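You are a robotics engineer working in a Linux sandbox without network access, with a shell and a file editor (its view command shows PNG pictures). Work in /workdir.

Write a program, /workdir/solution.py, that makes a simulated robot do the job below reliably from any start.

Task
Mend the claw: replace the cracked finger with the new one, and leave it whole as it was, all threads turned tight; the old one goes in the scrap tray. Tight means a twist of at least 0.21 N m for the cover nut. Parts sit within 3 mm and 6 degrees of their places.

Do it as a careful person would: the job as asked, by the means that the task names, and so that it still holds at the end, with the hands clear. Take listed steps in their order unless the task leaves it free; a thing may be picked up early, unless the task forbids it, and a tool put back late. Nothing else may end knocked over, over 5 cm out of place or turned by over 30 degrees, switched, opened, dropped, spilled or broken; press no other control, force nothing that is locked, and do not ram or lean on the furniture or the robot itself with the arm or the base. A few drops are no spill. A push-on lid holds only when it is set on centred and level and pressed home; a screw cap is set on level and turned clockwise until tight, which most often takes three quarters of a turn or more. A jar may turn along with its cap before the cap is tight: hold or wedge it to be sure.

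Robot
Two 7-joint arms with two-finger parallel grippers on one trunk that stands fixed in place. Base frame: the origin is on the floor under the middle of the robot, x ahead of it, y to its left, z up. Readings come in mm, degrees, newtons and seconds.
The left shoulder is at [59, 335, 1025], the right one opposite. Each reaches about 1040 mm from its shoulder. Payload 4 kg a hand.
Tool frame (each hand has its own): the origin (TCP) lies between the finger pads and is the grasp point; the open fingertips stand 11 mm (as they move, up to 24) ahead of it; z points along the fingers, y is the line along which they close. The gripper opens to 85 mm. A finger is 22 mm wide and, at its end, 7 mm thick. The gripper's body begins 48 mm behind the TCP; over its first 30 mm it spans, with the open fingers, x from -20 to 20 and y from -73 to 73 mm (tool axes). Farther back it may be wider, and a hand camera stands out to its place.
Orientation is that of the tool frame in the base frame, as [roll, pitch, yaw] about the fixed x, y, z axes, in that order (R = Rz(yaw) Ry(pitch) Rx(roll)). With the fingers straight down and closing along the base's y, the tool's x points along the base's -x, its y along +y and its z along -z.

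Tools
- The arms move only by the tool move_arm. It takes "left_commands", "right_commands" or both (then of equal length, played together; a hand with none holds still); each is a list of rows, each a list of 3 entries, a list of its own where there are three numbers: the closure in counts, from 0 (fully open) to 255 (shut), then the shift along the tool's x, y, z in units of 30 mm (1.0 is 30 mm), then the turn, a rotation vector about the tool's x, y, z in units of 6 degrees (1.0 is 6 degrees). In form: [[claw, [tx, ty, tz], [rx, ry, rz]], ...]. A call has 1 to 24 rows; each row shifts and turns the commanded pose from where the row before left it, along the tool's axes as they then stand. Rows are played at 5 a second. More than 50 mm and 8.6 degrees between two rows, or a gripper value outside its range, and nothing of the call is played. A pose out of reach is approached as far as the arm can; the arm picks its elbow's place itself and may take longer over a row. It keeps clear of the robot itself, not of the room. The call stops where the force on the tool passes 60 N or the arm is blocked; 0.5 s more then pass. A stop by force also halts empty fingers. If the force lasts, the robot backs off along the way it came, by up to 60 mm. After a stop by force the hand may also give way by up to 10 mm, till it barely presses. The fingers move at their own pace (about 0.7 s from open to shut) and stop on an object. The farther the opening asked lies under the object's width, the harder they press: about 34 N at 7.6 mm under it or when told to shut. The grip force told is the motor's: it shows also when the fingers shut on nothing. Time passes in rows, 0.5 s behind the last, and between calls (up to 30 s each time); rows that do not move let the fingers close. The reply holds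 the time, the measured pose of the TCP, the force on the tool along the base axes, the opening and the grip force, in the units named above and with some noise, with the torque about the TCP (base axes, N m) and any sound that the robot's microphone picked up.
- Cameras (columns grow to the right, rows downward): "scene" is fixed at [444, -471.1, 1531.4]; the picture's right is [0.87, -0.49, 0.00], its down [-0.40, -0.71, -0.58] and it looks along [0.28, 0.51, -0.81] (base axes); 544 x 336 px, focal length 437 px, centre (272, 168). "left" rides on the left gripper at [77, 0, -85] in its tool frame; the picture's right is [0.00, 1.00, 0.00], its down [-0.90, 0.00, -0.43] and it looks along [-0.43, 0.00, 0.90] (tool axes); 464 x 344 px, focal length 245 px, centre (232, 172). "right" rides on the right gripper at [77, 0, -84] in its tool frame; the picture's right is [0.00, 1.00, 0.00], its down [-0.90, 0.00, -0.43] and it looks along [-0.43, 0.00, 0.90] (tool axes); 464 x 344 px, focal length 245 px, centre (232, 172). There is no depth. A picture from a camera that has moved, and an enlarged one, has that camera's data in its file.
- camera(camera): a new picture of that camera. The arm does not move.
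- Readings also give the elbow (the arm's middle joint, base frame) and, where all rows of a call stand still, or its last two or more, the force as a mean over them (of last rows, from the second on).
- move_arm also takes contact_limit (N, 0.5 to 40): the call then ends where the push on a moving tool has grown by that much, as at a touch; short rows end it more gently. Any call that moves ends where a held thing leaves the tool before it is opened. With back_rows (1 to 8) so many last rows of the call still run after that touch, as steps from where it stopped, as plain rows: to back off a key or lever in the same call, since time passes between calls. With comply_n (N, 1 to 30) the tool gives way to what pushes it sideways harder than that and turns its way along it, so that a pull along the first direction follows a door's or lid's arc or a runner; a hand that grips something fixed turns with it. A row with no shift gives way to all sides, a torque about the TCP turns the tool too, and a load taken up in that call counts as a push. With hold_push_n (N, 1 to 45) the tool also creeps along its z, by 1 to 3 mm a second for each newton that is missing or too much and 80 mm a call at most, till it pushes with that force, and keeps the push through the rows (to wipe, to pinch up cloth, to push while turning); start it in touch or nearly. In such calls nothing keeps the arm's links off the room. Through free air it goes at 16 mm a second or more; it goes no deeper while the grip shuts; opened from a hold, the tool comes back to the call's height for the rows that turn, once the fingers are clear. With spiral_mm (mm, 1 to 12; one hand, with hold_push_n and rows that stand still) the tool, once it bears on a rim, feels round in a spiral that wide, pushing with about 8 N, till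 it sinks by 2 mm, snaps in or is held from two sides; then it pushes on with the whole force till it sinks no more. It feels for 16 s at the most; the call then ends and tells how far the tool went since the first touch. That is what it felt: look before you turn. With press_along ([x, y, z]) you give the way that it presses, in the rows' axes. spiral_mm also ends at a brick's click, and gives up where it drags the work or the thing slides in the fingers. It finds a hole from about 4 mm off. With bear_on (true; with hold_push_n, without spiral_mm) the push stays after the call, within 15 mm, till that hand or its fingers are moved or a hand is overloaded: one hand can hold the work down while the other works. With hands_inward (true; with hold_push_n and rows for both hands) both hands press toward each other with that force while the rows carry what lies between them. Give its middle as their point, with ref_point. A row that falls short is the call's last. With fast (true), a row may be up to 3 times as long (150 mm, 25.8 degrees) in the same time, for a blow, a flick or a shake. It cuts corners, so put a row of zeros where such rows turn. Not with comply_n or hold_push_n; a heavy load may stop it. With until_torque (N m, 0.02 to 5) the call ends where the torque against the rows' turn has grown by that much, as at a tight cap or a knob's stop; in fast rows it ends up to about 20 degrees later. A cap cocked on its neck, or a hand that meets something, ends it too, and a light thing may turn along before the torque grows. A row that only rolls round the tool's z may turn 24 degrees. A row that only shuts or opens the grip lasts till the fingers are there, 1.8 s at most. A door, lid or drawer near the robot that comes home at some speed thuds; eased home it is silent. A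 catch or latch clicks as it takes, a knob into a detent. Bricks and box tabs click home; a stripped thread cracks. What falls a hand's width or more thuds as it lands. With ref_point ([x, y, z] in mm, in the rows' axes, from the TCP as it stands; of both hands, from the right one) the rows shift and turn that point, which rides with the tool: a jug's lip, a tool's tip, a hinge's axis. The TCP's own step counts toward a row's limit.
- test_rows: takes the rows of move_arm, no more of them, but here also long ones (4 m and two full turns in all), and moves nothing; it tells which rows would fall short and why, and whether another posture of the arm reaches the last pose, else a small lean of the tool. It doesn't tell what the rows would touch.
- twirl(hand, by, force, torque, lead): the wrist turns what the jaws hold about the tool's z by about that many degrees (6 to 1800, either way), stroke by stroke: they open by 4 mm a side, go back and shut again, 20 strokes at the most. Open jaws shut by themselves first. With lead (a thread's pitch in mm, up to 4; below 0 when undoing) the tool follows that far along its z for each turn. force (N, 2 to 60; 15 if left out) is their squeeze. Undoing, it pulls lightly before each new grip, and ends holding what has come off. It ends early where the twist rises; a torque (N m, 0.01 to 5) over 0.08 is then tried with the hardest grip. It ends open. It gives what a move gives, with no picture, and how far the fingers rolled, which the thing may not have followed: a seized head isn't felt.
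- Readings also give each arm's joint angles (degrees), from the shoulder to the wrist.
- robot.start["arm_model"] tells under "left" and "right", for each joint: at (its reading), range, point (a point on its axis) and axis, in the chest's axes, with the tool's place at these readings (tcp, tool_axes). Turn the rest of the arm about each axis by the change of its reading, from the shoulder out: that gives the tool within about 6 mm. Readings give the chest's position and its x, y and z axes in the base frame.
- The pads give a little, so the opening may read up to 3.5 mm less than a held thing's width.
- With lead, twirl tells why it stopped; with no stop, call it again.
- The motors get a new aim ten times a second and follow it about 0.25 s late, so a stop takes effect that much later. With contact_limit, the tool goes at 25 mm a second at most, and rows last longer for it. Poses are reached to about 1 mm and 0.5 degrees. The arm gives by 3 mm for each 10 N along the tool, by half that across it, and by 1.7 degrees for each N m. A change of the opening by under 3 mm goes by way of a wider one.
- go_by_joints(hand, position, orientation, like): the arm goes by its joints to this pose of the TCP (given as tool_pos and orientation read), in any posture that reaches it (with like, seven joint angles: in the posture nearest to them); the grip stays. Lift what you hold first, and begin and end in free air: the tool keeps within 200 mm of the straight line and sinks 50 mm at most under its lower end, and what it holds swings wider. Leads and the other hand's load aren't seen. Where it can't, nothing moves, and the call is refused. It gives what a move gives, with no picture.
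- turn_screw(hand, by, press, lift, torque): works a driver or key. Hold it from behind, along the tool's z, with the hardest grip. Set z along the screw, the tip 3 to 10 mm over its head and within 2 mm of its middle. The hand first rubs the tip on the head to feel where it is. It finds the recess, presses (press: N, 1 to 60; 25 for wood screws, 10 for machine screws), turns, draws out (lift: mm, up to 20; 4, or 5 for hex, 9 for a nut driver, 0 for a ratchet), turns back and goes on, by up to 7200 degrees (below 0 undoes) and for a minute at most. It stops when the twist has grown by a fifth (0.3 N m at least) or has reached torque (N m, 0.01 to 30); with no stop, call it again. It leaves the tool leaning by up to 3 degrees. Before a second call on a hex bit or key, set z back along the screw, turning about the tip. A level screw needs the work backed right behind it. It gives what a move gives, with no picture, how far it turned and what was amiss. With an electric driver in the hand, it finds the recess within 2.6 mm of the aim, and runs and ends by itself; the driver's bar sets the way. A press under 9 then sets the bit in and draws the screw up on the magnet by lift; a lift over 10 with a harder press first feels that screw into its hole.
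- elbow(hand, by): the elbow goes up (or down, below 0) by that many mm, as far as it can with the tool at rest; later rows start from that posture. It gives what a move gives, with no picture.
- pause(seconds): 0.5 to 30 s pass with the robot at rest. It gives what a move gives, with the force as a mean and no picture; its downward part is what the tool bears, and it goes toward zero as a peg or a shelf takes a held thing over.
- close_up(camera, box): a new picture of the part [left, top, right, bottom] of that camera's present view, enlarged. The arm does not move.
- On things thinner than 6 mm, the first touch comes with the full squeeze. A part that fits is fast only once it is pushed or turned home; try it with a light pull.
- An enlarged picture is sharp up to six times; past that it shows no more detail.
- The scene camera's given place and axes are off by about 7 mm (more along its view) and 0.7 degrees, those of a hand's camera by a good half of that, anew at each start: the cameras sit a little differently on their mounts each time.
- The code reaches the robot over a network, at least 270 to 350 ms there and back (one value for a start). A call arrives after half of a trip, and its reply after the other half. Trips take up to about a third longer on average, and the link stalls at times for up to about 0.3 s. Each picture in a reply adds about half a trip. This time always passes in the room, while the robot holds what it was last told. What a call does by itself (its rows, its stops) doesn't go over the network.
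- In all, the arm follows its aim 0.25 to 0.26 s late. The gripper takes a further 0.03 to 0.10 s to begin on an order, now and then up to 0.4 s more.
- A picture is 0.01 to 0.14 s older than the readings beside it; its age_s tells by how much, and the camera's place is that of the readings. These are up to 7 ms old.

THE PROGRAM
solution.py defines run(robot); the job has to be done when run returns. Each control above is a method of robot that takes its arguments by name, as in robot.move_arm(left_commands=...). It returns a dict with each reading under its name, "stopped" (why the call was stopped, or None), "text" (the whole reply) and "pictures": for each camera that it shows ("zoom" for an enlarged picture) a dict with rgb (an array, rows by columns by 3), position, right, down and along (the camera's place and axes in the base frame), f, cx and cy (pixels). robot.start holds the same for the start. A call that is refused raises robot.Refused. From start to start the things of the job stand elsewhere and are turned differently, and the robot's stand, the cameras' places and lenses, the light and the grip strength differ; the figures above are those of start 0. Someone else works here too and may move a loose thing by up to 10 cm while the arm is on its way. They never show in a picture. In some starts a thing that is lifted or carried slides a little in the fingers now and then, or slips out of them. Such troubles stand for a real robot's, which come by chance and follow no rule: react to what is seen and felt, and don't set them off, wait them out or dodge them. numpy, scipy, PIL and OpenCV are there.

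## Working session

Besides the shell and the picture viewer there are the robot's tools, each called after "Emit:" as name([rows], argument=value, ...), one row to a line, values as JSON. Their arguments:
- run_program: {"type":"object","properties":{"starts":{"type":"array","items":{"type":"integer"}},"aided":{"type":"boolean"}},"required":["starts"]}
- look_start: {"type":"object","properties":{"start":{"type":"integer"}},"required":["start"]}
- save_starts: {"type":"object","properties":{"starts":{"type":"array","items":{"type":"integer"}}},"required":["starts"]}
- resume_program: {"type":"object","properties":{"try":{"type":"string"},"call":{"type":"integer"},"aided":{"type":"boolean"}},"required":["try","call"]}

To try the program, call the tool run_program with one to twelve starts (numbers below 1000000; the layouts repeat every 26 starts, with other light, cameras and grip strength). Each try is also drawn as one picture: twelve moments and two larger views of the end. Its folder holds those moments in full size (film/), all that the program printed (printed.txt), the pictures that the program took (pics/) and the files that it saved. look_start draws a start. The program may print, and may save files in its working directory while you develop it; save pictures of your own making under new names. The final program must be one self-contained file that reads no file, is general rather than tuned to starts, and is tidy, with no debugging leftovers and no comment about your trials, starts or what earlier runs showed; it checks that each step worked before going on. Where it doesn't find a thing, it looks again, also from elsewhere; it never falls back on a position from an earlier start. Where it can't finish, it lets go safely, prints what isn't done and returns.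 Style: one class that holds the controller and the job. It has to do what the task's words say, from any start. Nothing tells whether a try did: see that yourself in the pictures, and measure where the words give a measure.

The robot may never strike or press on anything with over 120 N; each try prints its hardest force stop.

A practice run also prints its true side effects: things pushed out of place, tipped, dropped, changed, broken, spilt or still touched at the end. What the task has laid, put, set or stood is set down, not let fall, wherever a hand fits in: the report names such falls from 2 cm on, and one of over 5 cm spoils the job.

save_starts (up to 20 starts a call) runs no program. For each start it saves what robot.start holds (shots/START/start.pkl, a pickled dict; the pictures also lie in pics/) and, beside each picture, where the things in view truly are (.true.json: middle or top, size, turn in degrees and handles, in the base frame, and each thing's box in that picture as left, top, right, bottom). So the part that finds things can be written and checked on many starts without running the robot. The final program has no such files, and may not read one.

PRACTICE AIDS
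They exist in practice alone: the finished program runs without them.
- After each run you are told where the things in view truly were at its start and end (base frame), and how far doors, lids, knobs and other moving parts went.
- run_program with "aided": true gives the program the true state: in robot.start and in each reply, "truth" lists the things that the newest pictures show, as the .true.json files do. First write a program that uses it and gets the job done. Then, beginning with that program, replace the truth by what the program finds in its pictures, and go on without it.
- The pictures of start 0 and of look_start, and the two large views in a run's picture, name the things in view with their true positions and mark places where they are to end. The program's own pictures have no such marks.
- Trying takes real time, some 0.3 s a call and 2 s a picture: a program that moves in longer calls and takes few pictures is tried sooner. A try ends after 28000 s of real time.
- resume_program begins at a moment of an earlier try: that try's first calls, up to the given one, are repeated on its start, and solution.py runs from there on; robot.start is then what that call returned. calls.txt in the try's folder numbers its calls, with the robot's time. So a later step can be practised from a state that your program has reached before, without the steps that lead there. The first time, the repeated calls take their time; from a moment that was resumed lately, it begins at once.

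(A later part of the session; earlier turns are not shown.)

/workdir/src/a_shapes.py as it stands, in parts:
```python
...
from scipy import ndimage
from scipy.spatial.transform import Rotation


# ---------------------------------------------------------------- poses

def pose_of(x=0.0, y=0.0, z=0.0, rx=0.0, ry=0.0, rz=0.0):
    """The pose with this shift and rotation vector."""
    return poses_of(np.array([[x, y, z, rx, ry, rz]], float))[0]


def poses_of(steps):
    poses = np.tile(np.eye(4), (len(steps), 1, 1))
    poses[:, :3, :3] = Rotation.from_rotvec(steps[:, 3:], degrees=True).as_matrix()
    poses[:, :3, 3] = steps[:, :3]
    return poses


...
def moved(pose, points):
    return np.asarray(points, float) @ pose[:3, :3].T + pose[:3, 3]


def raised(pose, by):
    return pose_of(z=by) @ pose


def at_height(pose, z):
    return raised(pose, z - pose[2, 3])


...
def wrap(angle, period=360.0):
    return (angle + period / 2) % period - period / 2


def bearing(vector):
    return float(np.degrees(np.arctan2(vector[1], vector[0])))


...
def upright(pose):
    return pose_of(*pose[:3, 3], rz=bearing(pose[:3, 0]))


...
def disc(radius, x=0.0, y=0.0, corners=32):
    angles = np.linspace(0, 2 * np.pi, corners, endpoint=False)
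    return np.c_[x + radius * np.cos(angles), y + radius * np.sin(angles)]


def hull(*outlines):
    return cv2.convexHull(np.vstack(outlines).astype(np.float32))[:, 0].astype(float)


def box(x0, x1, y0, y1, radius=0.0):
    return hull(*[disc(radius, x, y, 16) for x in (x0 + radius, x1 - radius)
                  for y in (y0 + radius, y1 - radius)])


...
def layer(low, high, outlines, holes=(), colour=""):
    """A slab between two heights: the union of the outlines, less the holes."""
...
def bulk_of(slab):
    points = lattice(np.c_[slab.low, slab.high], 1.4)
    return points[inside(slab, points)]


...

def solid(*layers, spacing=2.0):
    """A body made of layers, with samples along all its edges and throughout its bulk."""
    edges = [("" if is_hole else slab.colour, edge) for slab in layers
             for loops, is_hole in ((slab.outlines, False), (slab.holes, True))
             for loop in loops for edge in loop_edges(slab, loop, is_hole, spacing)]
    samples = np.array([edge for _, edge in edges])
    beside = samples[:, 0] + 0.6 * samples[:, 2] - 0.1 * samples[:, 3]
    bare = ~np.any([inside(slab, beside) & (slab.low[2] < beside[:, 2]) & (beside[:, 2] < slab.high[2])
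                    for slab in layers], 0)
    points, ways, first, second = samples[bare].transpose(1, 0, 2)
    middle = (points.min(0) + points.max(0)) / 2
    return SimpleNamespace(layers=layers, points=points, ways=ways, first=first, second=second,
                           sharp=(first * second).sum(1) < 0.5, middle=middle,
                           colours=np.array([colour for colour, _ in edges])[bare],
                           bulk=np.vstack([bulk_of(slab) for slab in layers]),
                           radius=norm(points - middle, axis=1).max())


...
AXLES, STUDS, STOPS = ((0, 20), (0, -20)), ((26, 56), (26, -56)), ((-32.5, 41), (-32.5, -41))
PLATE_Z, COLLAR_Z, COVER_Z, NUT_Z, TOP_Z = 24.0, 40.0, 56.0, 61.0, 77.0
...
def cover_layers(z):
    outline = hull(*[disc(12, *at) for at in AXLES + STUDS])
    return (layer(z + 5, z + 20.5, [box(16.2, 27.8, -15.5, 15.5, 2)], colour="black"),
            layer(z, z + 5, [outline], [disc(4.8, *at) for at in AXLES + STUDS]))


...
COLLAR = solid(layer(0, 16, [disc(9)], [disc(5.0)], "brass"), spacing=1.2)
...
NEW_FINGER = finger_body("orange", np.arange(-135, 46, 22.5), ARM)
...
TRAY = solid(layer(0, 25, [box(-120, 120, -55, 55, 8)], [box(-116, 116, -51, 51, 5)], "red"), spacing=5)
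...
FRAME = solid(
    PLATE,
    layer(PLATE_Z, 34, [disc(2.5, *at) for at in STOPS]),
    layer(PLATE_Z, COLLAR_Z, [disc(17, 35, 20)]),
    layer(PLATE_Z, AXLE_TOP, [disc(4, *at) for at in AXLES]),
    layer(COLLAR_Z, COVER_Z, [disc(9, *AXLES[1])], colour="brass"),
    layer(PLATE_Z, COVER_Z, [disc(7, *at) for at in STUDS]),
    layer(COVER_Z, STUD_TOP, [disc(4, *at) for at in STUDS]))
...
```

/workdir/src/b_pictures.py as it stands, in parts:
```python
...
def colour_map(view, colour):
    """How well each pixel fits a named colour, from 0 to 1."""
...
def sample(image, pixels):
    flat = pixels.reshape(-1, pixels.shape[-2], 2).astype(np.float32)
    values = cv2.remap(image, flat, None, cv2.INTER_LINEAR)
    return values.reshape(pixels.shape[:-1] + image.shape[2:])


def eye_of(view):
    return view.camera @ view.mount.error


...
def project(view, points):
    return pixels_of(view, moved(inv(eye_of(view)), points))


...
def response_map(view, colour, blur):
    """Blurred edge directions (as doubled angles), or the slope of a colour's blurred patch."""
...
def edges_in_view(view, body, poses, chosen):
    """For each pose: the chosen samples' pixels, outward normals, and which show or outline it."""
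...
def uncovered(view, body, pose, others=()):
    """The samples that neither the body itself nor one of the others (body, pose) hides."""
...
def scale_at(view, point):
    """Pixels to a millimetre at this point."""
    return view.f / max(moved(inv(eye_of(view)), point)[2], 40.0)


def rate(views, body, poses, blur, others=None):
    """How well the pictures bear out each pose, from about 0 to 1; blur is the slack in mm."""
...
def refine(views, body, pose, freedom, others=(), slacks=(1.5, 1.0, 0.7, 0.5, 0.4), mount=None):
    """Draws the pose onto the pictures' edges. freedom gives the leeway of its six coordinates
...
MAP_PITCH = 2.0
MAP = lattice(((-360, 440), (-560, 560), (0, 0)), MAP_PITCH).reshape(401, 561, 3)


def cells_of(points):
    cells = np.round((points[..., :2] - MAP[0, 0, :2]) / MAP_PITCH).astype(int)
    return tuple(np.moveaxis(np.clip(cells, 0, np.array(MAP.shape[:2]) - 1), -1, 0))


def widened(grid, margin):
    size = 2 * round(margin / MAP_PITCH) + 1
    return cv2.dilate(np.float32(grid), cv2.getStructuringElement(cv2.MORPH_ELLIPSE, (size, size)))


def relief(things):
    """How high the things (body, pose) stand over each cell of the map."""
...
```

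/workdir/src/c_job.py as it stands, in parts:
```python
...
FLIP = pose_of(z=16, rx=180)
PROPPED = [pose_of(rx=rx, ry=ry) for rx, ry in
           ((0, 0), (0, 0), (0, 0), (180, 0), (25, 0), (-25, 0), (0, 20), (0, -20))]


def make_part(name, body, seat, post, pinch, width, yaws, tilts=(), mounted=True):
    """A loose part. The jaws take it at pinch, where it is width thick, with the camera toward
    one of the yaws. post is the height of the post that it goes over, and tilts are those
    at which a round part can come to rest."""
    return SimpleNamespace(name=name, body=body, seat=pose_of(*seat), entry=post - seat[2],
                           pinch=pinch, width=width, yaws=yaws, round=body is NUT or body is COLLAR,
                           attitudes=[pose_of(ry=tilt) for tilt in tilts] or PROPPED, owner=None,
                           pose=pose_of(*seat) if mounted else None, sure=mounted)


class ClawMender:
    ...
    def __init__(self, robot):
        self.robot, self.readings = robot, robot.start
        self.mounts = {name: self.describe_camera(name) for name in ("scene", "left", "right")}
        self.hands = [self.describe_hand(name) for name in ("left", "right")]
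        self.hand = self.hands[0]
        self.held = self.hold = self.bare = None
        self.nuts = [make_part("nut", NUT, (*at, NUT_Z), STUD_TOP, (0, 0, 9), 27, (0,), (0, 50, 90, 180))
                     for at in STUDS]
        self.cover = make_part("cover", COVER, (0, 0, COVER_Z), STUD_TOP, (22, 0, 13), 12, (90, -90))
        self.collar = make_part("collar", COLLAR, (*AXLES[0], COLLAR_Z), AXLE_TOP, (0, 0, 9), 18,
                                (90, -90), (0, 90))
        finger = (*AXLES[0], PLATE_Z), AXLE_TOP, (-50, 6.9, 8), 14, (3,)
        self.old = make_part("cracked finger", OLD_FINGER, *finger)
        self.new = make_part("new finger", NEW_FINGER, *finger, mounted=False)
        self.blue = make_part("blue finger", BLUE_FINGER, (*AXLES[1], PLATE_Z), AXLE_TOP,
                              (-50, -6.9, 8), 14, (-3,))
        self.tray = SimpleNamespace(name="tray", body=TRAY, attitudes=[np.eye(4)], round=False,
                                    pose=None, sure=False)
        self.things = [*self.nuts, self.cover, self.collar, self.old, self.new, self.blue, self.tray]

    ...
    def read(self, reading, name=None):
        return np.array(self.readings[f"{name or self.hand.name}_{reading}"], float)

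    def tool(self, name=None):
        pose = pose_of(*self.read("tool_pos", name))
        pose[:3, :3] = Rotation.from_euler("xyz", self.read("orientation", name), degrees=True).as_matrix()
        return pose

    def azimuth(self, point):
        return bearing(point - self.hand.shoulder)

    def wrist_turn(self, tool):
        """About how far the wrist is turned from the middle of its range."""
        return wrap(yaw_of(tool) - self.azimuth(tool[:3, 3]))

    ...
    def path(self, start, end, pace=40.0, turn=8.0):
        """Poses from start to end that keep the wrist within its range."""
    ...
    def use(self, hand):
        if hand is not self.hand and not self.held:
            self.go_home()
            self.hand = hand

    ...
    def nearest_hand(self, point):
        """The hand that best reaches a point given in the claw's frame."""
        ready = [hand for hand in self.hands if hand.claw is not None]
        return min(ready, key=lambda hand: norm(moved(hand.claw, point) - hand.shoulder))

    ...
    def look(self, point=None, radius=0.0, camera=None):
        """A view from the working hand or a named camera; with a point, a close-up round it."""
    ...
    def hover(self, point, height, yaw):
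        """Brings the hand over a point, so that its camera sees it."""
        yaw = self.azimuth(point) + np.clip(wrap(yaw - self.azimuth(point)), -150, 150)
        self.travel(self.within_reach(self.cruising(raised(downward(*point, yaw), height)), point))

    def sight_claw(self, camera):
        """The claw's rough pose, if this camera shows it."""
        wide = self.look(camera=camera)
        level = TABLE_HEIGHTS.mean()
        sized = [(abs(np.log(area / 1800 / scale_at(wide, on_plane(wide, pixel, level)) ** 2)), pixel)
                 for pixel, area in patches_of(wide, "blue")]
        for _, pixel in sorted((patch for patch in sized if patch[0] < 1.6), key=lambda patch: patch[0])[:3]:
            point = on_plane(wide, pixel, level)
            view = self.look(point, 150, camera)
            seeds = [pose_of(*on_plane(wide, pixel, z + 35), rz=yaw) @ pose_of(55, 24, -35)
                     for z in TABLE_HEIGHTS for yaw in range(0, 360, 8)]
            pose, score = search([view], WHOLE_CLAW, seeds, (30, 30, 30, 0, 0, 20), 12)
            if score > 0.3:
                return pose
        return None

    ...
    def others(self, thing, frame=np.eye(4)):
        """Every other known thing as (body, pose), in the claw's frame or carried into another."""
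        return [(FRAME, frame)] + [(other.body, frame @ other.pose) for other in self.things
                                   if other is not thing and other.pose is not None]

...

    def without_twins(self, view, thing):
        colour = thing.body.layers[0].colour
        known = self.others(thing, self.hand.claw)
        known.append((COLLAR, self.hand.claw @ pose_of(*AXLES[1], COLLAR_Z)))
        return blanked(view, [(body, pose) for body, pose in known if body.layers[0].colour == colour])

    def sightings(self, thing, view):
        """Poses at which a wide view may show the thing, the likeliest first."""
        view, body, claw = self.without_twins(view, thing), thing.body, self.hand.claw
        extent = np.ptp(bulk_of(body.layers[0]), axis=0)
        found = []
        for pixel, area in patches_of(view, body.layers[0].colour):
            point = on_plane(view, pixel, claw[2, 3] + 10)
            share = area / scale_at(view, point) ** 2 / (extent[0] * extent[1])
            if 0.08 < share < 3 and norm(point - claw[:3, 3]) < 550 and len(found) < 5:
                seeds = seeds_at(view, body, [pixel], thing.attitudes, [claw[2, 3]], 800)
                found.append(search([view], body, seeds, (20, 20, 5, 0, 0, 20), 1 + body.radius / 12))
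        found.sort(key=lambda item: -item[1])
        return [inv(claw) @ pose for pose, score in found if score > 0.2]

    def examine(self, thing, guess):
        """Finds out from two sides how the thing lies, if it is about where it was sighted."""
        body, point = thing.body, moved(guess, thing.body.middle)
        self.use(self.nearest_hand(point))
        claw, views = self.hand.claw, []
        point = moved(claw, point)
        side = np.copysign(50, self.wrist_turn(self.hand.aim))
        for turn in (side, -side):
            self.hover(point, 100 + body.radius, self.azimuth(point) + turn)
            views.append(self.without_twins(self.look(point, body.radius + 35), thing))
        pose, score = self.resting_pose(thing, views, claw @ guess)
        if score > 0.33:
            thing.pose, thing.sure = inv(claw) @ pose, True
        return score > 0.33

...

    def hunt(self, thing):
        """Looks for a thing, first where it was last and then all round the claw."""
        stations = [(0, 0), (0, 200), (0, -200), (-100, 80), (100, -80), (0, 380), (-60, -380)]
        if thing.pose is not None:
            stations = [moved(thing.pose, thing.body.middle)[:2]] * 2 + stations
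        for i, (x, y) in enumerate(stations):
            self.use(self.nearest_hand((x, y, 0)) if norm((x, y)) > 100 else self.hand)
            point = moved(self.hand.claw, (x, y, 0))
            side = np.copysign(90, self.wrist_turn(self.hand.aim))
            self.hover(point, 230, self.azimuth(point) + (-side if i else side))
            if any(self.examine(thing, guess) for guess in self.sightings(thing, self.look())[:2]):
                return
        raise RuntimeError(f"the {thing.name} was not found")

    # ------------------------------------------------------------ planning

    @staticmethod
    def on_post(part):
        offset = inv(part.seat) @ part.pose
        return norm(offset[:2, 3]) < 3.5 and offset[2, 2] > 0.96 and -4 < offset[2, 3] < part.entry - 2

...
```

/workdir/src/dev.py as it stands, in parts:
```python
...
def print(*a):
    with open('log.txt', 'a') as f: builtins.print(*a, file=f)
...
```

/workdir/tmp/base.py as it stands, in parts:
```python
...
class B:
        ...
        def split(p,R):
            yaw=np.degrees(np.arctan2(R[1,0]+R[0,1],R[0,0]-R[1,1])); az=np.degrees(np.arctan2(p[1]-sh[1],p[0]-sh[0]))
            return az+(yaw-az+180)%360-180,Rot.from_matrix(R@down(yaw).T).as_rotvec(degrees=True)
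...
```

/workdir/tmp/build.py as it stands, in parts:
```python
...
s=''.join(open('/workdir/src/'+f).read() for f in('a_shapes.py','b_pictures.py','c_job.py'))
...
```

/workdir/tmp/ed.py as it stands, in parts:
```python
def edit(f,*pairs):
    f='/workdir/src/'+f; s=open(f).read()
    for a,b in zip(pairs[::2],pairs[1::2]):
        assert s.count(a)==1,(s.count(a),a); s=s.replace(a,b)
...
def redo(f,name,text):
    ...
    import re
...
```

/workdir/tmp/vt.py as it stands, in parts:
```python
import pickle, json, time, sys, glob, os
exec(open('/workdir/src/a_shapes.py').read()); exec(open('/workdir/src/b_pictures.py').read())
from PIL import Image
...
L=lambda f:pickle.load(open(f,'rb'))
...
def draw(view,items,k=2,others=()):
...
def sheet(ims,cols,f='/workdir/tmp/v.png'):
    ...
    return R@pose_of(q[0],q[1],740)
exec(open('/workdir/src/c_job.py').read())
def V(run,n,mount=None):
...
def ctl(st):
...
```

View /workdir/tmp/v.png

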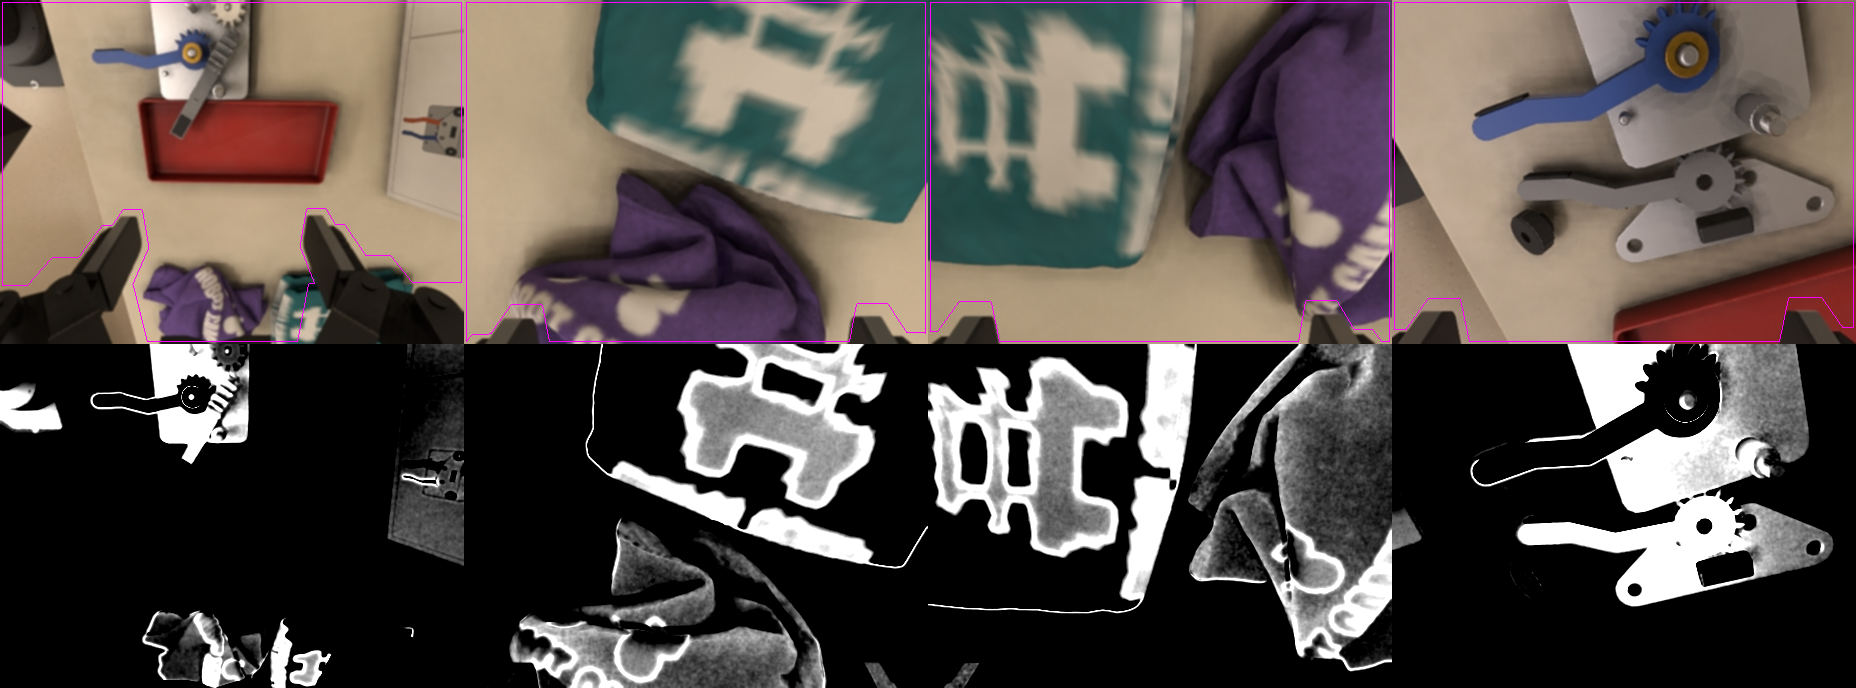

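```bash
cd /workdir && cp -r src tmp/src_v2 && cat > tmp/e3.py <<'E'
import sys; sys.path.insert(0,'/workdir/tmp')
from ed import *
A,B,J='a_shapes.py','b_pictures.py','c_job.py'
edit(A,'''def solid(*layers, spacing=2.0):
    """A body made of layers, with samples along all its edges and throughout its bulk."""''',
'''def solid(*layers, spacing=2.0):
    """A body made of layers, with samples along all its edges and throughout its bulk.
    The first layer is its core, by whose colour it is looked for."""''',
'''                           bulk=np.vstack''','''                           colour=layers[0].colour or "grey", core=RANDOM.choice(bulk_of(layers[0]), 40),
                           bulk=np.vstack''',
'''    return (layer(z + 5, z + 20.5, [box(16.2, 27.8, -15.5, 15.5, 2)], colour="black"),
            layer(z, z + 5, [outline], [disc(4.8, *at) for at in AXLES + STUDS]))''',
'''    return (layer(z, z + 5, [outline], [disc(4.8, *at) for at in AXLES + STUDS]),
            layer(z + 5, z + 20.5, [box(16.2, 27.8, -15.5, 15.5, 2)], colour="black"))''',
'''import Rotation

''','''import Rotation

RANDOM = np.random.default_rng(0)

''')
redo(B,'on_plane','''
def on_plane(view, pixels, z):
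    """Where the pixels' rays reach the height z."""
    eye = eye_of(view)
    rays = (pixels - view.centre) / view.f @ eye[:3, :2].T + eye[:3, 2]
    return eye[:3, 3] + rays * ((z - eye[2, 3]) / np.minimum(rays[..., 2], -0.05))[..., None]
''')
redo(B,'search','''
def colour_share(views, body, poses):
    """For each pose, how much of the body's core shows the body's colour."""
    sums = np.zeros((len(poses), 2))
    for view in views:
        if body.colour not in view.maps:
            view.maps[body.colour] = np.dstack([colour_map(view, body.colour) * view.clear, view.clear])
        points = body.core @ poses[:, :3, :3].transpose(0, 2, 1) + poses[:, None, :3, 3]
        sums += sample(view.maps[body.colour], project(view, points)).sum(1)
    return sums[:, 0] / np.maximum(sums[:, 1], 0.6 * len(views) * len(body.core))


def search(views, body, seeds, freedom, spread, others=(), breadth=40, by_colour=False):
    """The pose that fits best within about spread mm of one of the seeds, and its rating."""
    def judge(poses, blur, others=None):
        share = np.minimum(colour_share(views, body, poses) + 0.3, 1) if by_colour else 1
        return rate(views, body, poses, blur, others) * share

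    centre = pose_of(*body.middle)
    reach = np.r_[1, 1, 1, np.minimum(80 / body.arms, 4.0)]
    poses, blur = np.array(seeds), float(spread)
    poses = poses[np.argsort(-judge(poses, blur))[:breadth]]
    while blur > 0.7:
        brood = max(40, 500 // len(poses))
        steps = RANDOM.normal(size=(len(poses), brood, 6)) * np.minimum(reach * blur, freedom)
        steps[:, 0] = 0
        trials = np.repeat(poses, brood, 0) @ centre @ poses_of(steps.reshape(-1, 6)) @ inv(centre)
        scores = judge(trials, 0.7 * blur).reshape(len(poses), brood)
        poses = trials.reshape(-1, brood, 4, 4)[np.arange(len(poses)), scores.argmax(1)]
        poses = poses[np.argsort(-scores.max(1))[:max(3, int(0.65 * len(poses)))]]
        blur *= 0.75
    finals = [refine(views, body, pose, freedom, others) for pose in (seeds[0], *poses[:2 + breadth // 25])]
    scores = [judge(pose[None], 0.7, others)[0] for pose in finals]
    return finals[int(np.argmax(scores))], max(scores)
''')
edit(A,'''                           radius=norm(points - middle, axis=1).max())''','''                           arms=norm(np.cross((points - middle)[:, None], np.eye(3)), axis=2).max(0),
                           radius=norm(points - middle, axis=1).max())''')
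redo(B,'blanked','''
def without(view, things, colour):
    """A copy of the view in which the edges of the things (body, pose) do not count, and those
    things that have the given colour do not count at all, unless it is the grey of bare metal."""
    clear, edges = view.clear.copy(), response_map(view, "", 0).copy()
    for body, pose in things:
        pixels, _, shown, _ = edges_in_view(view, body, pose[None], uncovered(view, body, pose))
        for pixel in np.round(pixels[shown]).astype(int).tolist():
            cv2.circle(edges, pixel, round(0.6 + scale_at(view, pose[:3, 3])), (0, 0), -1)
        if body.colour == colour != "grey":
            outline = hull(project(view, moved(pose, body.points)))
            cv2.fillConvexPoly(clear, np.round(outline).astype(np.int32), 0)
    return SimpleNamespace(**{**vars(view), "clear": clear, "maps": {("", 0): edges}})
''')
redo(B,'seeds_at','''
def seeds_in(view, body, attitudes, table, count=30000):
    """Random poses in which the body covers a patch of its colour: half of them lie on the
    table in one of the attitudes, and the rest are propped up and tilted."""
    mask = cv2.morphologyEx(np.uint8(colour_map(view, body.colour) * view.clear > 0.4),
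                            cv2.MORPH_OPEN, np.ones((3, 3)))
    mask[0, 0] = 1
    _, labels, stats, _ = cv2.connectedComponentsWithStats(mask)
    chances = 1 / (stats[labels[mask > 0], 4] + 3000)
    pixels = RANDOM.choice(np.argwhere(mask)[:, ::-1], count, p=chances / chances.sum())
    propped = RANDOM.random(count) < 0.5
    spins = np.c_[np.zeros((count, 5)), RANDOM.uniform(0, 360, count)]
    tilts = RANDOM.normal(size=(count, 6)) * np.outer(propped, (0, 0, 0, 15, 15, 0))
    resting = np.array([raised(pose, -moved(pose, body.points)[:, 2].min()) for pose in attitudes])
    poses, anchors = RANDOM.choice(resting, count), RANDOM.choice(body.core, count)
    heights = (poses[:, 2, :3] * anchors).sum(1) + poses[:, 2, 3] + propped * RANDOM.uniform(0, TOP_Z, count)
    poses = poses_of(spins) @ poses_of(tilts) @ poses
    poses[:, :3, 3] = on_plane(view, pixels, table + heights) - (poses[:, :3, :3] * anchors[:, None]).sum(2)
    return poses
''')
redo(J,'without_twins','')
redo(J,'sightings','''
    def best_fit(self, thing, views, wanted):
        """The thing's likeliest pose in the views, and its rating. It is sought where wanted
        marks the map, and no higher up than something known could bear it."""
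        body, claw = thing.body, self.hand.claw
        others, spin = self.others(thing, claw), 0 if thing.round else 15
        views = [without(view, others, body.colour) for view in views]
        support = widened(relief(self.others(thing)), body.radius / 2 + 5)
        seeds = []
        for _ in range(6):
            poses = seeds_in(views[0], body, thing.attitudes, claw[2, 3])
            middles = (inv(claw) @ poses @ np.r_[body.middle, 1])[:, :3]
            poses = poses[wanted[cells_of(middles)] & (middles[:, 2] < support[cells_of(middles)] + 25)]
            if len(poses) and len(seeds) < 8000:
                seeds += list(poses[colour_share(views, body, poses) > 0.5])
        if not seeds:
            return None, 0.0
        pose, score = search(views, body, seeds[:20000], (15, 15, 15, 15, 15, spin), 2 + body.radius / 30,
                             others, 200, True)
        flat = at_height(upright(pose @ pose_of(*body.middle)) @ pose_of(*-body.middle), claw[2, 3])
        flat, flat_score = search(views, body, [flat], (3, 3, 0, 0, 0, spin), 2, others, by_colour=True)
        if flat_score > 0.88 * score or body is TRAY:
            pose, score = flat, flat_score
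        return inv(claw) @ (pose @ FLIP if body is COLLAR and pose[2, 2] < 0 else pose), score
''')
redo(J,'resting_pose','')
redo(J,'examine','''
    def examine(self, thing, spot):
        """Finds out from two sides how the thing lies, if it is about at this spot."""
        self.use(self.nearest_hand(spot))
        point, radius, views = moved(self.hand.claw, spot), thing.body.radius, []
        side = np.copysign(50, self.wrist_turn(self.hand.aim))
        for turn in (side, -side):
            self.hover(point, 100 + radius, self.azimuth(point) + turn)
            views.append(self.look(point, radius + 35))
        pose, score = self.best_fit(thing, views, map_round(spot, radius + 30))
        if score > 0.33:
            thing.pose, thing.sure = pose, True
        return score > 0.33
''')
redo(J,'hunt','''
    def hunt(self, thing):
        """Looks for a thing, first where it was last and then all round the claw."""
        stations = [(0, 0), (0, 200), (0, -200), (-100, 80), (80, -80), (0, 330), (-60, -380)]
        if thing.pose is not None:
            stations = [moved(thing.pose, thing.body.middle)[:2]] * 2 + stations
        untried = WORKSPACE.copy()
        for i, (x, y) in enumerate(stations):
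            self.use(self.nearest_hand((x, y, 0)) if norm((x, y)) > 100 else self.hand)
            point = moved(self.hand.claw, (x, y, 0))
            side = np.copysign(90, self.wrist_turn(self.hand.aim))
            self.hover(point, 230, self.azimuth(point) + (-side if i else side))
            pose, score = self.best_fit(thing, [self.look()], untried & map_round((x, y), 260))
            if score > 0.2:
                spot = moved(pose, thing.body.middle)
                if self.examine(thing, spot):
                    return
                untried &= ~map_round(spot, 30)
        raise RuntimeError(f"the {thing.name} was not found")
''')
edit(B,'''def cells_of(points):''','''def map_round(point, radius):
    return norm(MAP[..., :2] - point[:2], axis=-1) < radius


def cells_of(points):''','''.reshape(401, 561, 3)
''','''.reshape(401, 561, 3)
WORKSPACE = (np.abs(MAP - (20, -30, 0)) < (200, 470, 1)).all(-1)
''')
edit(J,'''PROPPED = [pose_of(rx=rx, ry=ry) for rx, ry in
           ((0, 0), (0, 0), (0, 0), (180, 0), (25, 0), (-25, 0), (0, 20), (0, -20))]
''','','''[pose_of(ry=tilt) for tilt in tilts] or PROPPED''','''[pose_of(0, 0, 0, *tilt * body.along) for tilt in tilts]''',
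'''12, (90, -90))''','''12, (90, -90), (0, 0, 0, 123, 209))''','''14, (3,)
''','''14, (3,), (0, 0, 90, 180, 270)
''','''        return [(FRAME, frame)] + [(other.body, frame @ other.pose) for other in self.things
                                   if other is not thing and other.pose is not None]''',
'''        fixed = [(FRAME, frame), (COLLAR, frame @ pose_of(*AXLES[1], COLLAR_Z))]
        return fixed + [(other.body, frame @ other.pose) for other in self.things
                        if other is not thing and other.pose is not None]''')
edit(A,'''    layer(COLLAR_Z, COVER_Z, [disc(9, *AXLES[1])], colour="brass"),
''','','''                           arms=norm''','''                           along=np.eye(3)[np.ptp(points, axis=0)[:2].argmax()],
                           arms=norm''')
E
python tmp/e3.py && python tmp/build.py && cat > tmp/t8.py <<'E'
exec(open('/workdir/tmp/vt.py').read())
# re-run best_fit on wide views and examine pairs of some runs:  t8.py part nparts runs...
import re
cases=[]
TRUE = {'nut': 'cover nut', 'cover': 'claw cover', 'collar': 'brass collar', 'tray': 'scrap tray'}
for run in sys.argv[3:]:
  for f in sorted(glob.glob(f'runs/{run}/log.txt')):
    r=f.split('/')[1]; looks=[]; wide=None; miss=0
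    for l in open(f):
        m=re.search(r'look v(\d+)',l)
        if m: looks.append(int(m[1])); wide=looks[-1] if 'wide' in l else wide
        if l.strip().startswith('examine'):
            miss=miss+1 if 'finger' in l and looks[-1]>30 else 0
            if miss>int(os.environ.get('MISS',6)) or os.environ.get('ONLY','') not in l: continue
            if wide: cases.append((r,[wide],l)); wide=None
            cases.append((r,looks[-2:],l))
for r,ns,l in cases[int(sys.argv[1])::int(sys.argv[2])]:
    vs=[V(r,n) for n in ns]; s=ctl(vs[-1].d['state']); t=min([t for t in s.things if t.name in l],key=lambda t:t.sure); c=vs[0].claw
    w=map_round(moved(inv(c),vs[0].tool[:3,3]),260)&WORKSPACE if len(ns)==1 else map_round(moved(inv(c),vs[0].d['point']),t.body.radius+30)
    t0=time.time(); q,sc=s.best_fit(t,vs,w); out=''
    T=[x for x in vs[-1].truth if x['name']==TRUE.get(t.name,t.name) and w[cells_of(moved(inv(c),x['centre']))] and not any(b is t.body and norm(moved(p,b.middle)-x['centre'])<6 for b,p in s.others(t,c))]
    if q is not None:
        m=moved(c@q,t.body.middle); out='%s y%.0f t%.0f'%(np.round(moved(q,t.body.middle)),bearing(q[:3,0]),np.degrees(np.arccos(np.clip(q[2,2],-1,1))))
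        if T: x=min(T,key=lambda x:norm(x['centre']-m)); e=norm(x['centre']-m); out+=' | err %.1f y%.0f t%.0f'%(e,wrap(x['yaw']+90-bearing(c[:3,0])),x['tilt'])+(' <<<' if e>(3 if len(ns)>1 else 25) else '')
    elif T: out='MISSED <<<'
    print(r[2:],ns,t.name,'%.2f'%sc,out,'%.0fs'%(time.time()-t0),flush=True)
E
export OMP_NUM_THREADS=1 OPENBLAS_NUM_THREADS=1; (timeout 560 python tmp/t8.py 0 2 '015*' > tmp/o1 2>&1 & timeout 560 python tmp/t8.py 1 2 '015*' >tmp/o2 2>&1; wait); sort -V tmp/o1 tmp/o2 | sed 's/\. */ /5g; s/5_start//; s/  */ /g' | grep -v "err [01]\.[0-9] " | cut -c1-110; cat tmp/o1 tmp/o2 | wc -l
```

```text
1 [10] tray 0.47 [ 33. -222. 13.] y180 t0 | err 2 8 y-0 t0 3s
1 [11, 12] tray 0.59 [ 31. -220. 13.] y-180 t0 | err 1 7 y-0 t0 5s
1 [13] new finger 0.56 [-91. 123. 8.] y139 t126 | err 12 0 y-8 t0 3s
1 [14, 15] new finger 0.52 [-85. 113. 8.] y-8 t0 | err 1 0 y-8 t0 5s
1 [16] nut 0.65 [ 9. 171. 8.] y-32 t0 | err 2 0 y10 t0 2s
1 [17, 18] nut 0.40 [22. 4. 55.] y85 t67 4s
1 [19, 20] nut 0.75 [ 9. 170. 8.] y-95 t0 | err 1 0 y10 t0 5s
1 [23] nut 0.34 [-170. 19. 3.] y-90 t61 | err 141 2 y61 t90 <<< 3s
1 [24, 25] nut 0.00 1s
1 [26, 27] nut 0.65 [-63. -72. 13.] y-30 t91 | err 1 0 y61 t90 5s
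1 [29] nut 0.37 [ 33. -129. 9.] y-146 t143 | err 5 1 y59 t90 2s
1 [30, 31] nut 0.27 [-172. 168. 4.] y-74 t58 5s
1 [33] nut 0.02 [ 35. -18. 49.] y100 t57 2s
1 [34, 35] nut 0.63 [ 31. -129. 13.] y-32 t91 | err 1 6 y59 t90 5s
3 [17] tray 0.08 [ 50. -240. 12.] y-180 t0 | err 28 1 y-0 t0 <<< 2s
3 [18, 19] tray 0.64 [ 31. -220. 12.] y180 t0 | err 1 9 y-0 t0 5s
3 [20] new finger 0.59 [-31. 132. 8.] y80 t55 | err 11 4 y43 t0 3s
3 [21, 22] new finger 0.51 [-20. 131. 8.] y43 t0 | err 0 7 y43 t0 6s
3 [23] nut 0.67 [-13. 96. 8.] y132 t0 | err 0 5 y52 t0 2s
3 [24, 25] nut 0.72 [-13. 96. 8.] y-132 t0 | err 0 4 y52 t0 5s
3 [28] nut 0.69 [-56. -83. 5.] y74 t21 | err 4 9 y30 t0 2s
3 [29, 30] nut 0.74 [-57. -82. 8.] y-14 t0 | err 1 3 y30 t0 6s
3 [33] nut 0.58 [-83. -86. 8.] y20 t0 | err 1 7 y53 t0 3s
3 [34, 35] nut 0.77 [-83. -87. 8.] y3 t0 | err 1 4 y53 t0 6s
3 [40] cover 0.70 [-107. 83. 10.] y174 t0 | err 0 2 y174 t0 3s
3 [41, 42] cover 0.57 [-107. 83. 10.] y174 t0 | err 0 4 y174 t0 5s
3 [47] collar 0.65 [-37. 226. 1.] y24 t13 | err 7 3 y4 t0 3s
3 [48, 49] collar 0.65 [-37. 223. 8.] y-179 t0 | err 0 7 y4 t0 4s
3 [54] cracked finger 0.54 [ 48. -229. 14.] y3 t16 | err 2 4 y4 t0 3s
3 [55, 56] cracked finger 0.00 1s
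3 [57, 58] cracked finger 0.49 [ 48. -232. 14.] y4 t10 | err 2 0 y4 t0 5s
3 [67] new finger 0.49 [-79. 93. 7.] y-78 t104 | err 10 9 y102 t12 3s
3 [68, 69] new finger 0.47 [-72. 101. 11.] y102 t12 | err 0 8 y102 t12 6s
3 [71] new finger 0.66 [-71. 222. 14.] y119 t74 | err 27 9 y-142 t90 <<< 3s
3 [72, 73] new finger 0.71 [-87. 246. 13.] y128 t90 | err 0 6 y-142 t90 6s
3 [74] new finger 0.65 [-70. 219. 10.] y119 t74 | err 31 7 y-142 t90 <<< 3s
3 [75, 76] new finger 0.67 [-87. 246. 13.] y128 t90 | err 0 8 y-142 t90 6s
3 [78] new finger 0.76 [-86. 243. 23.] y-53 t92 | err 9 8 y-142 t90 3s
3 [79, 80] new finger 0.60 [-87. 246. 14.] y128 t90 | err 0 8 y-142 t90 6s
7 [17] tray 0.40 [ 36. -223. 12.] y179 t0 | err 4 6 y0 t0 3s
7 [18, 19] tray 0.65 [ 33. -220. 13.] y-0 t0 | err 1 0 y0 t0 6s
7 [20] new finger 0.54 [ 6. 162. -12.] y-68 t71 | err 22 5 y116 t0 3s
7 [21, 22] new finger 0.52 [ 12. 154. 8.] y116 t0 | err 1 0 y116 t0 6s
7 [23] nut 0.63 [ -3. 116. 8.] y99 t0 | err 0 7 y-174 t0 2s
7 [24, 25] nut 0.67 [ -3. 115. 8.] y-16 t0 | err 0 3 y-174 t0 5s
7 [28] nut 0.66 [-50. -83. 2.] y28 t19 | err 7 2 y-32 t0 2s
7 [29, 30] nut 0.73 [-52. -80. 8.] y79 t0 | err 1 4 y-32 t0 6s
7 [35] cover 0.73 [ 2. -112. 10.] y-93 t0 | err 1 8 y-93 t0 3s
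7 [36, 37] cover 0.66 [ 2. -112. 10.] y-93 t0 | err 1 9 y-93 t0 5s
7 [44] cracked finger 0.54 [-47. -68. -3.] y-12 t165 | err 15 9 y164 t172 3s
7 [45, 46] cracked finger 0.24 [277. 90. 20.] y-37 t68 4s
7 [47] cracked finger 0.52 [-44. -77. 10.] y-16 t162 | err 1 7 y164 t172 3s
7 [48, 49] cracked finger 0.40 [ 128. -468. 20.] y-95 t73 5s
7 [50, 51] cracked finger 0.31 [ 125. -451. 13.] y82 t92 5s
7 [52] cracked finger 0.44 [-44. -79. 10.] y-14 t151 | err 4 0 y164 t172 3s
7 [53, 54] cracked finger 0.21 [ 275. -130. -7.] y-77 t102 2s
7 [55, 56] cracked finger 0.00 1s
7 [57] cracked finger 0.38 [221. 55. 24.] y99 t55 1s
7 [58, 59] cracked finger 0.35 [243. 7. 25.] y-77 t93 4s
22 [10] tray 0.38 [ 48. -127. 12.] y-2 t0 | err 1 0 y179 t0 3s
22 [11, 12] tray 0.61 [ 46. -126. 13.] y-1 t0 | err 1 7 y179 t0 4s
22 [13] new finger 0.60 [ 50. 215. -26.] y104 t98 | err 41 1 y115 t0 <<< 3s
22 [14, 15] new finger 0.42 [ 43. 192. 14.] y-66 t105 | err 9 8 y115 t0 <<< 5s
22 [16] nut 0.66 [-9. 97. 4.] y110 t23 | err 4 8 y20 t0 2s
22 [17, 18] nut 0.70 [-10. 100. 8.] y-37 t0 | err 2 0 y20 t0 5s
22 [21] nut 0.68 [-23. 122. 1.] y115 t22 | err 7 8 y12 t0 2s
22 [22, 23] nut 0.72 [-25. 125. 8.] y46 t0 | err 1 5 y12 t0 5s
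22 [26] nut 0.50 [-86. 87. 8.] y-136 t0 | err 1 9 y37 t0 2s
22 [27, 28] nut 0.73 [-86. 86. 8.] y-63 t0 | err 1 4 y37 t0 5s
22 [30] nut 0.54 [-72. 169. 8.] y72 t0 | err 1 9 y37 t0 2s
22 [31, 32] nut 0.73 [-72. 169. 8.] y41 t0 | err 1 5 y37 t0 6s
22 [37] cover 0.57 [-56. 210. 16.] y9 t12 | err 2 5 y8 t13 3s
22 [38, 39] cover 0.53 [-56. 209. 17.] y9 t12 | err 2 2 y8 t13 5s
22 [43] collar 0.68 [-86. 55. -2.] y91 t26 | err 10 4 y-179 t180 3s
22 [44, 45] collar 0.75 [-89. 59. 8.] y167 t0 | err 1 1 y-179 t180 6s
22 [50] cracked finger 0.44 [ 14. -43. 25.] y-122 t90 | err 23 1 y-42 t91 3s
22 [51, 52] cracked finger 0.28 [ 125. -487. 14.] y91 t74 5s
22 [53, 54] cracked finger 0.19 [ -7. -458. 33.] y86 t94 5s
22 [57] cracked finger 0.42 [-166. 66. 40.] y-168 t105 | err 212 9 y-42 t91 <<< 3s
22 [58, 59] cracked finger 0.29 [-51. 284. 8.] y-123 t105 6s
22 [60, 61] cracked finger 0.29 [-40. -0. 10.] y91 t112 6s
22 [62] cracked finger 0.32 [ -2. -457. 15.] y-98 t96 | err 400 4 y-42 t91 <<< 2s
22 [63, 64] cracked finger 0.00 1s
22 [65] cracked finger 0.41 [ 10. -89. 14.] y104 t49 | err 42 1 y-42 t91 <<< 2s
22 [66, 67] cracked finger 0.50 [-446. 28. -10.] y136 t122 6s
85
```

```bash
cd /workdir && cat > tmp/t9.py <<'E'
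exec(open('/workdir/tmp/vt.py').read())
vs=[V('015_start7',n) for n in (21,22)]; s=ctl(L('runs/015_start7/state1.pkl')); p=vs[0].claw@s.new.pose
ims=[draw(v,[(NEW_FINGER,p)],2) for v in vs]
v=vs[0]; ch=uncovered(v,NEW_FINGER,p); px,n,sh,ol=(a[0] for a in edges_in_view(v,NEW_FINGER,p[None],ch))
f=sample(response_map(v,'',1.0),px[None])[0]; l=f[:,0]*(n[:,0]**2-n[:,1]**2)+f[:,1]*2*n[:,0]*n[:,1]; pa=(sample(response_map(v,'orange',1.0),px[None])[0]*n).sum(1)
P=NEW_FINGER.points[ch]; r=norm(P[:,:2],axis=1); up=abs(NEW_FINGER.ways[ch][:,2])>.5
for nm,m in (('arm top',(r>24)&(P[:,2]>15.5)),('arm low',(r>24)&(P[:,2]<.5)),('hole',r<6),('teeth top',abs(P[:,2]-14)<.1),('teeth low',abs(P[:,2]-2)<.1),('upright',up),('hub top',(abs(r-16.7)<.5)&(P[:,2]>15.5)),('hub low',(abs(r-16.7)<.5)&(P[:,2]<.5))):
    print(nm,(m&sh).sum(),'%.2f'%np.clip(l[m&sh],-.3,1).mean(),(m&ol).sum(),'%.2f'%pa[m&ol].mean())
sheet(ims+[np.hstack([draw(V('015_start1',n),[],1) for n in (23,33)]),np.hstack([draw(V('015_start22',n),[],1) for n in (14,15)])],2); Image.open('tmp/v.png').crop((0,0,1856,1032)).save('tmp/v.png')
E
python tmp/t9.py
```

```text
arm top 88 0.85 47 0.71
arm low 41 0.66 41 0.42
hole 24 0.56 17 0.22
teeth top 63 0.39 28 0.33
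teeth low 27 0.29 27 0.29
upright 12 0.25 12 0.39
hub top 48 0.58 28 0.46
hub low 9 0.02 9 0.12
```

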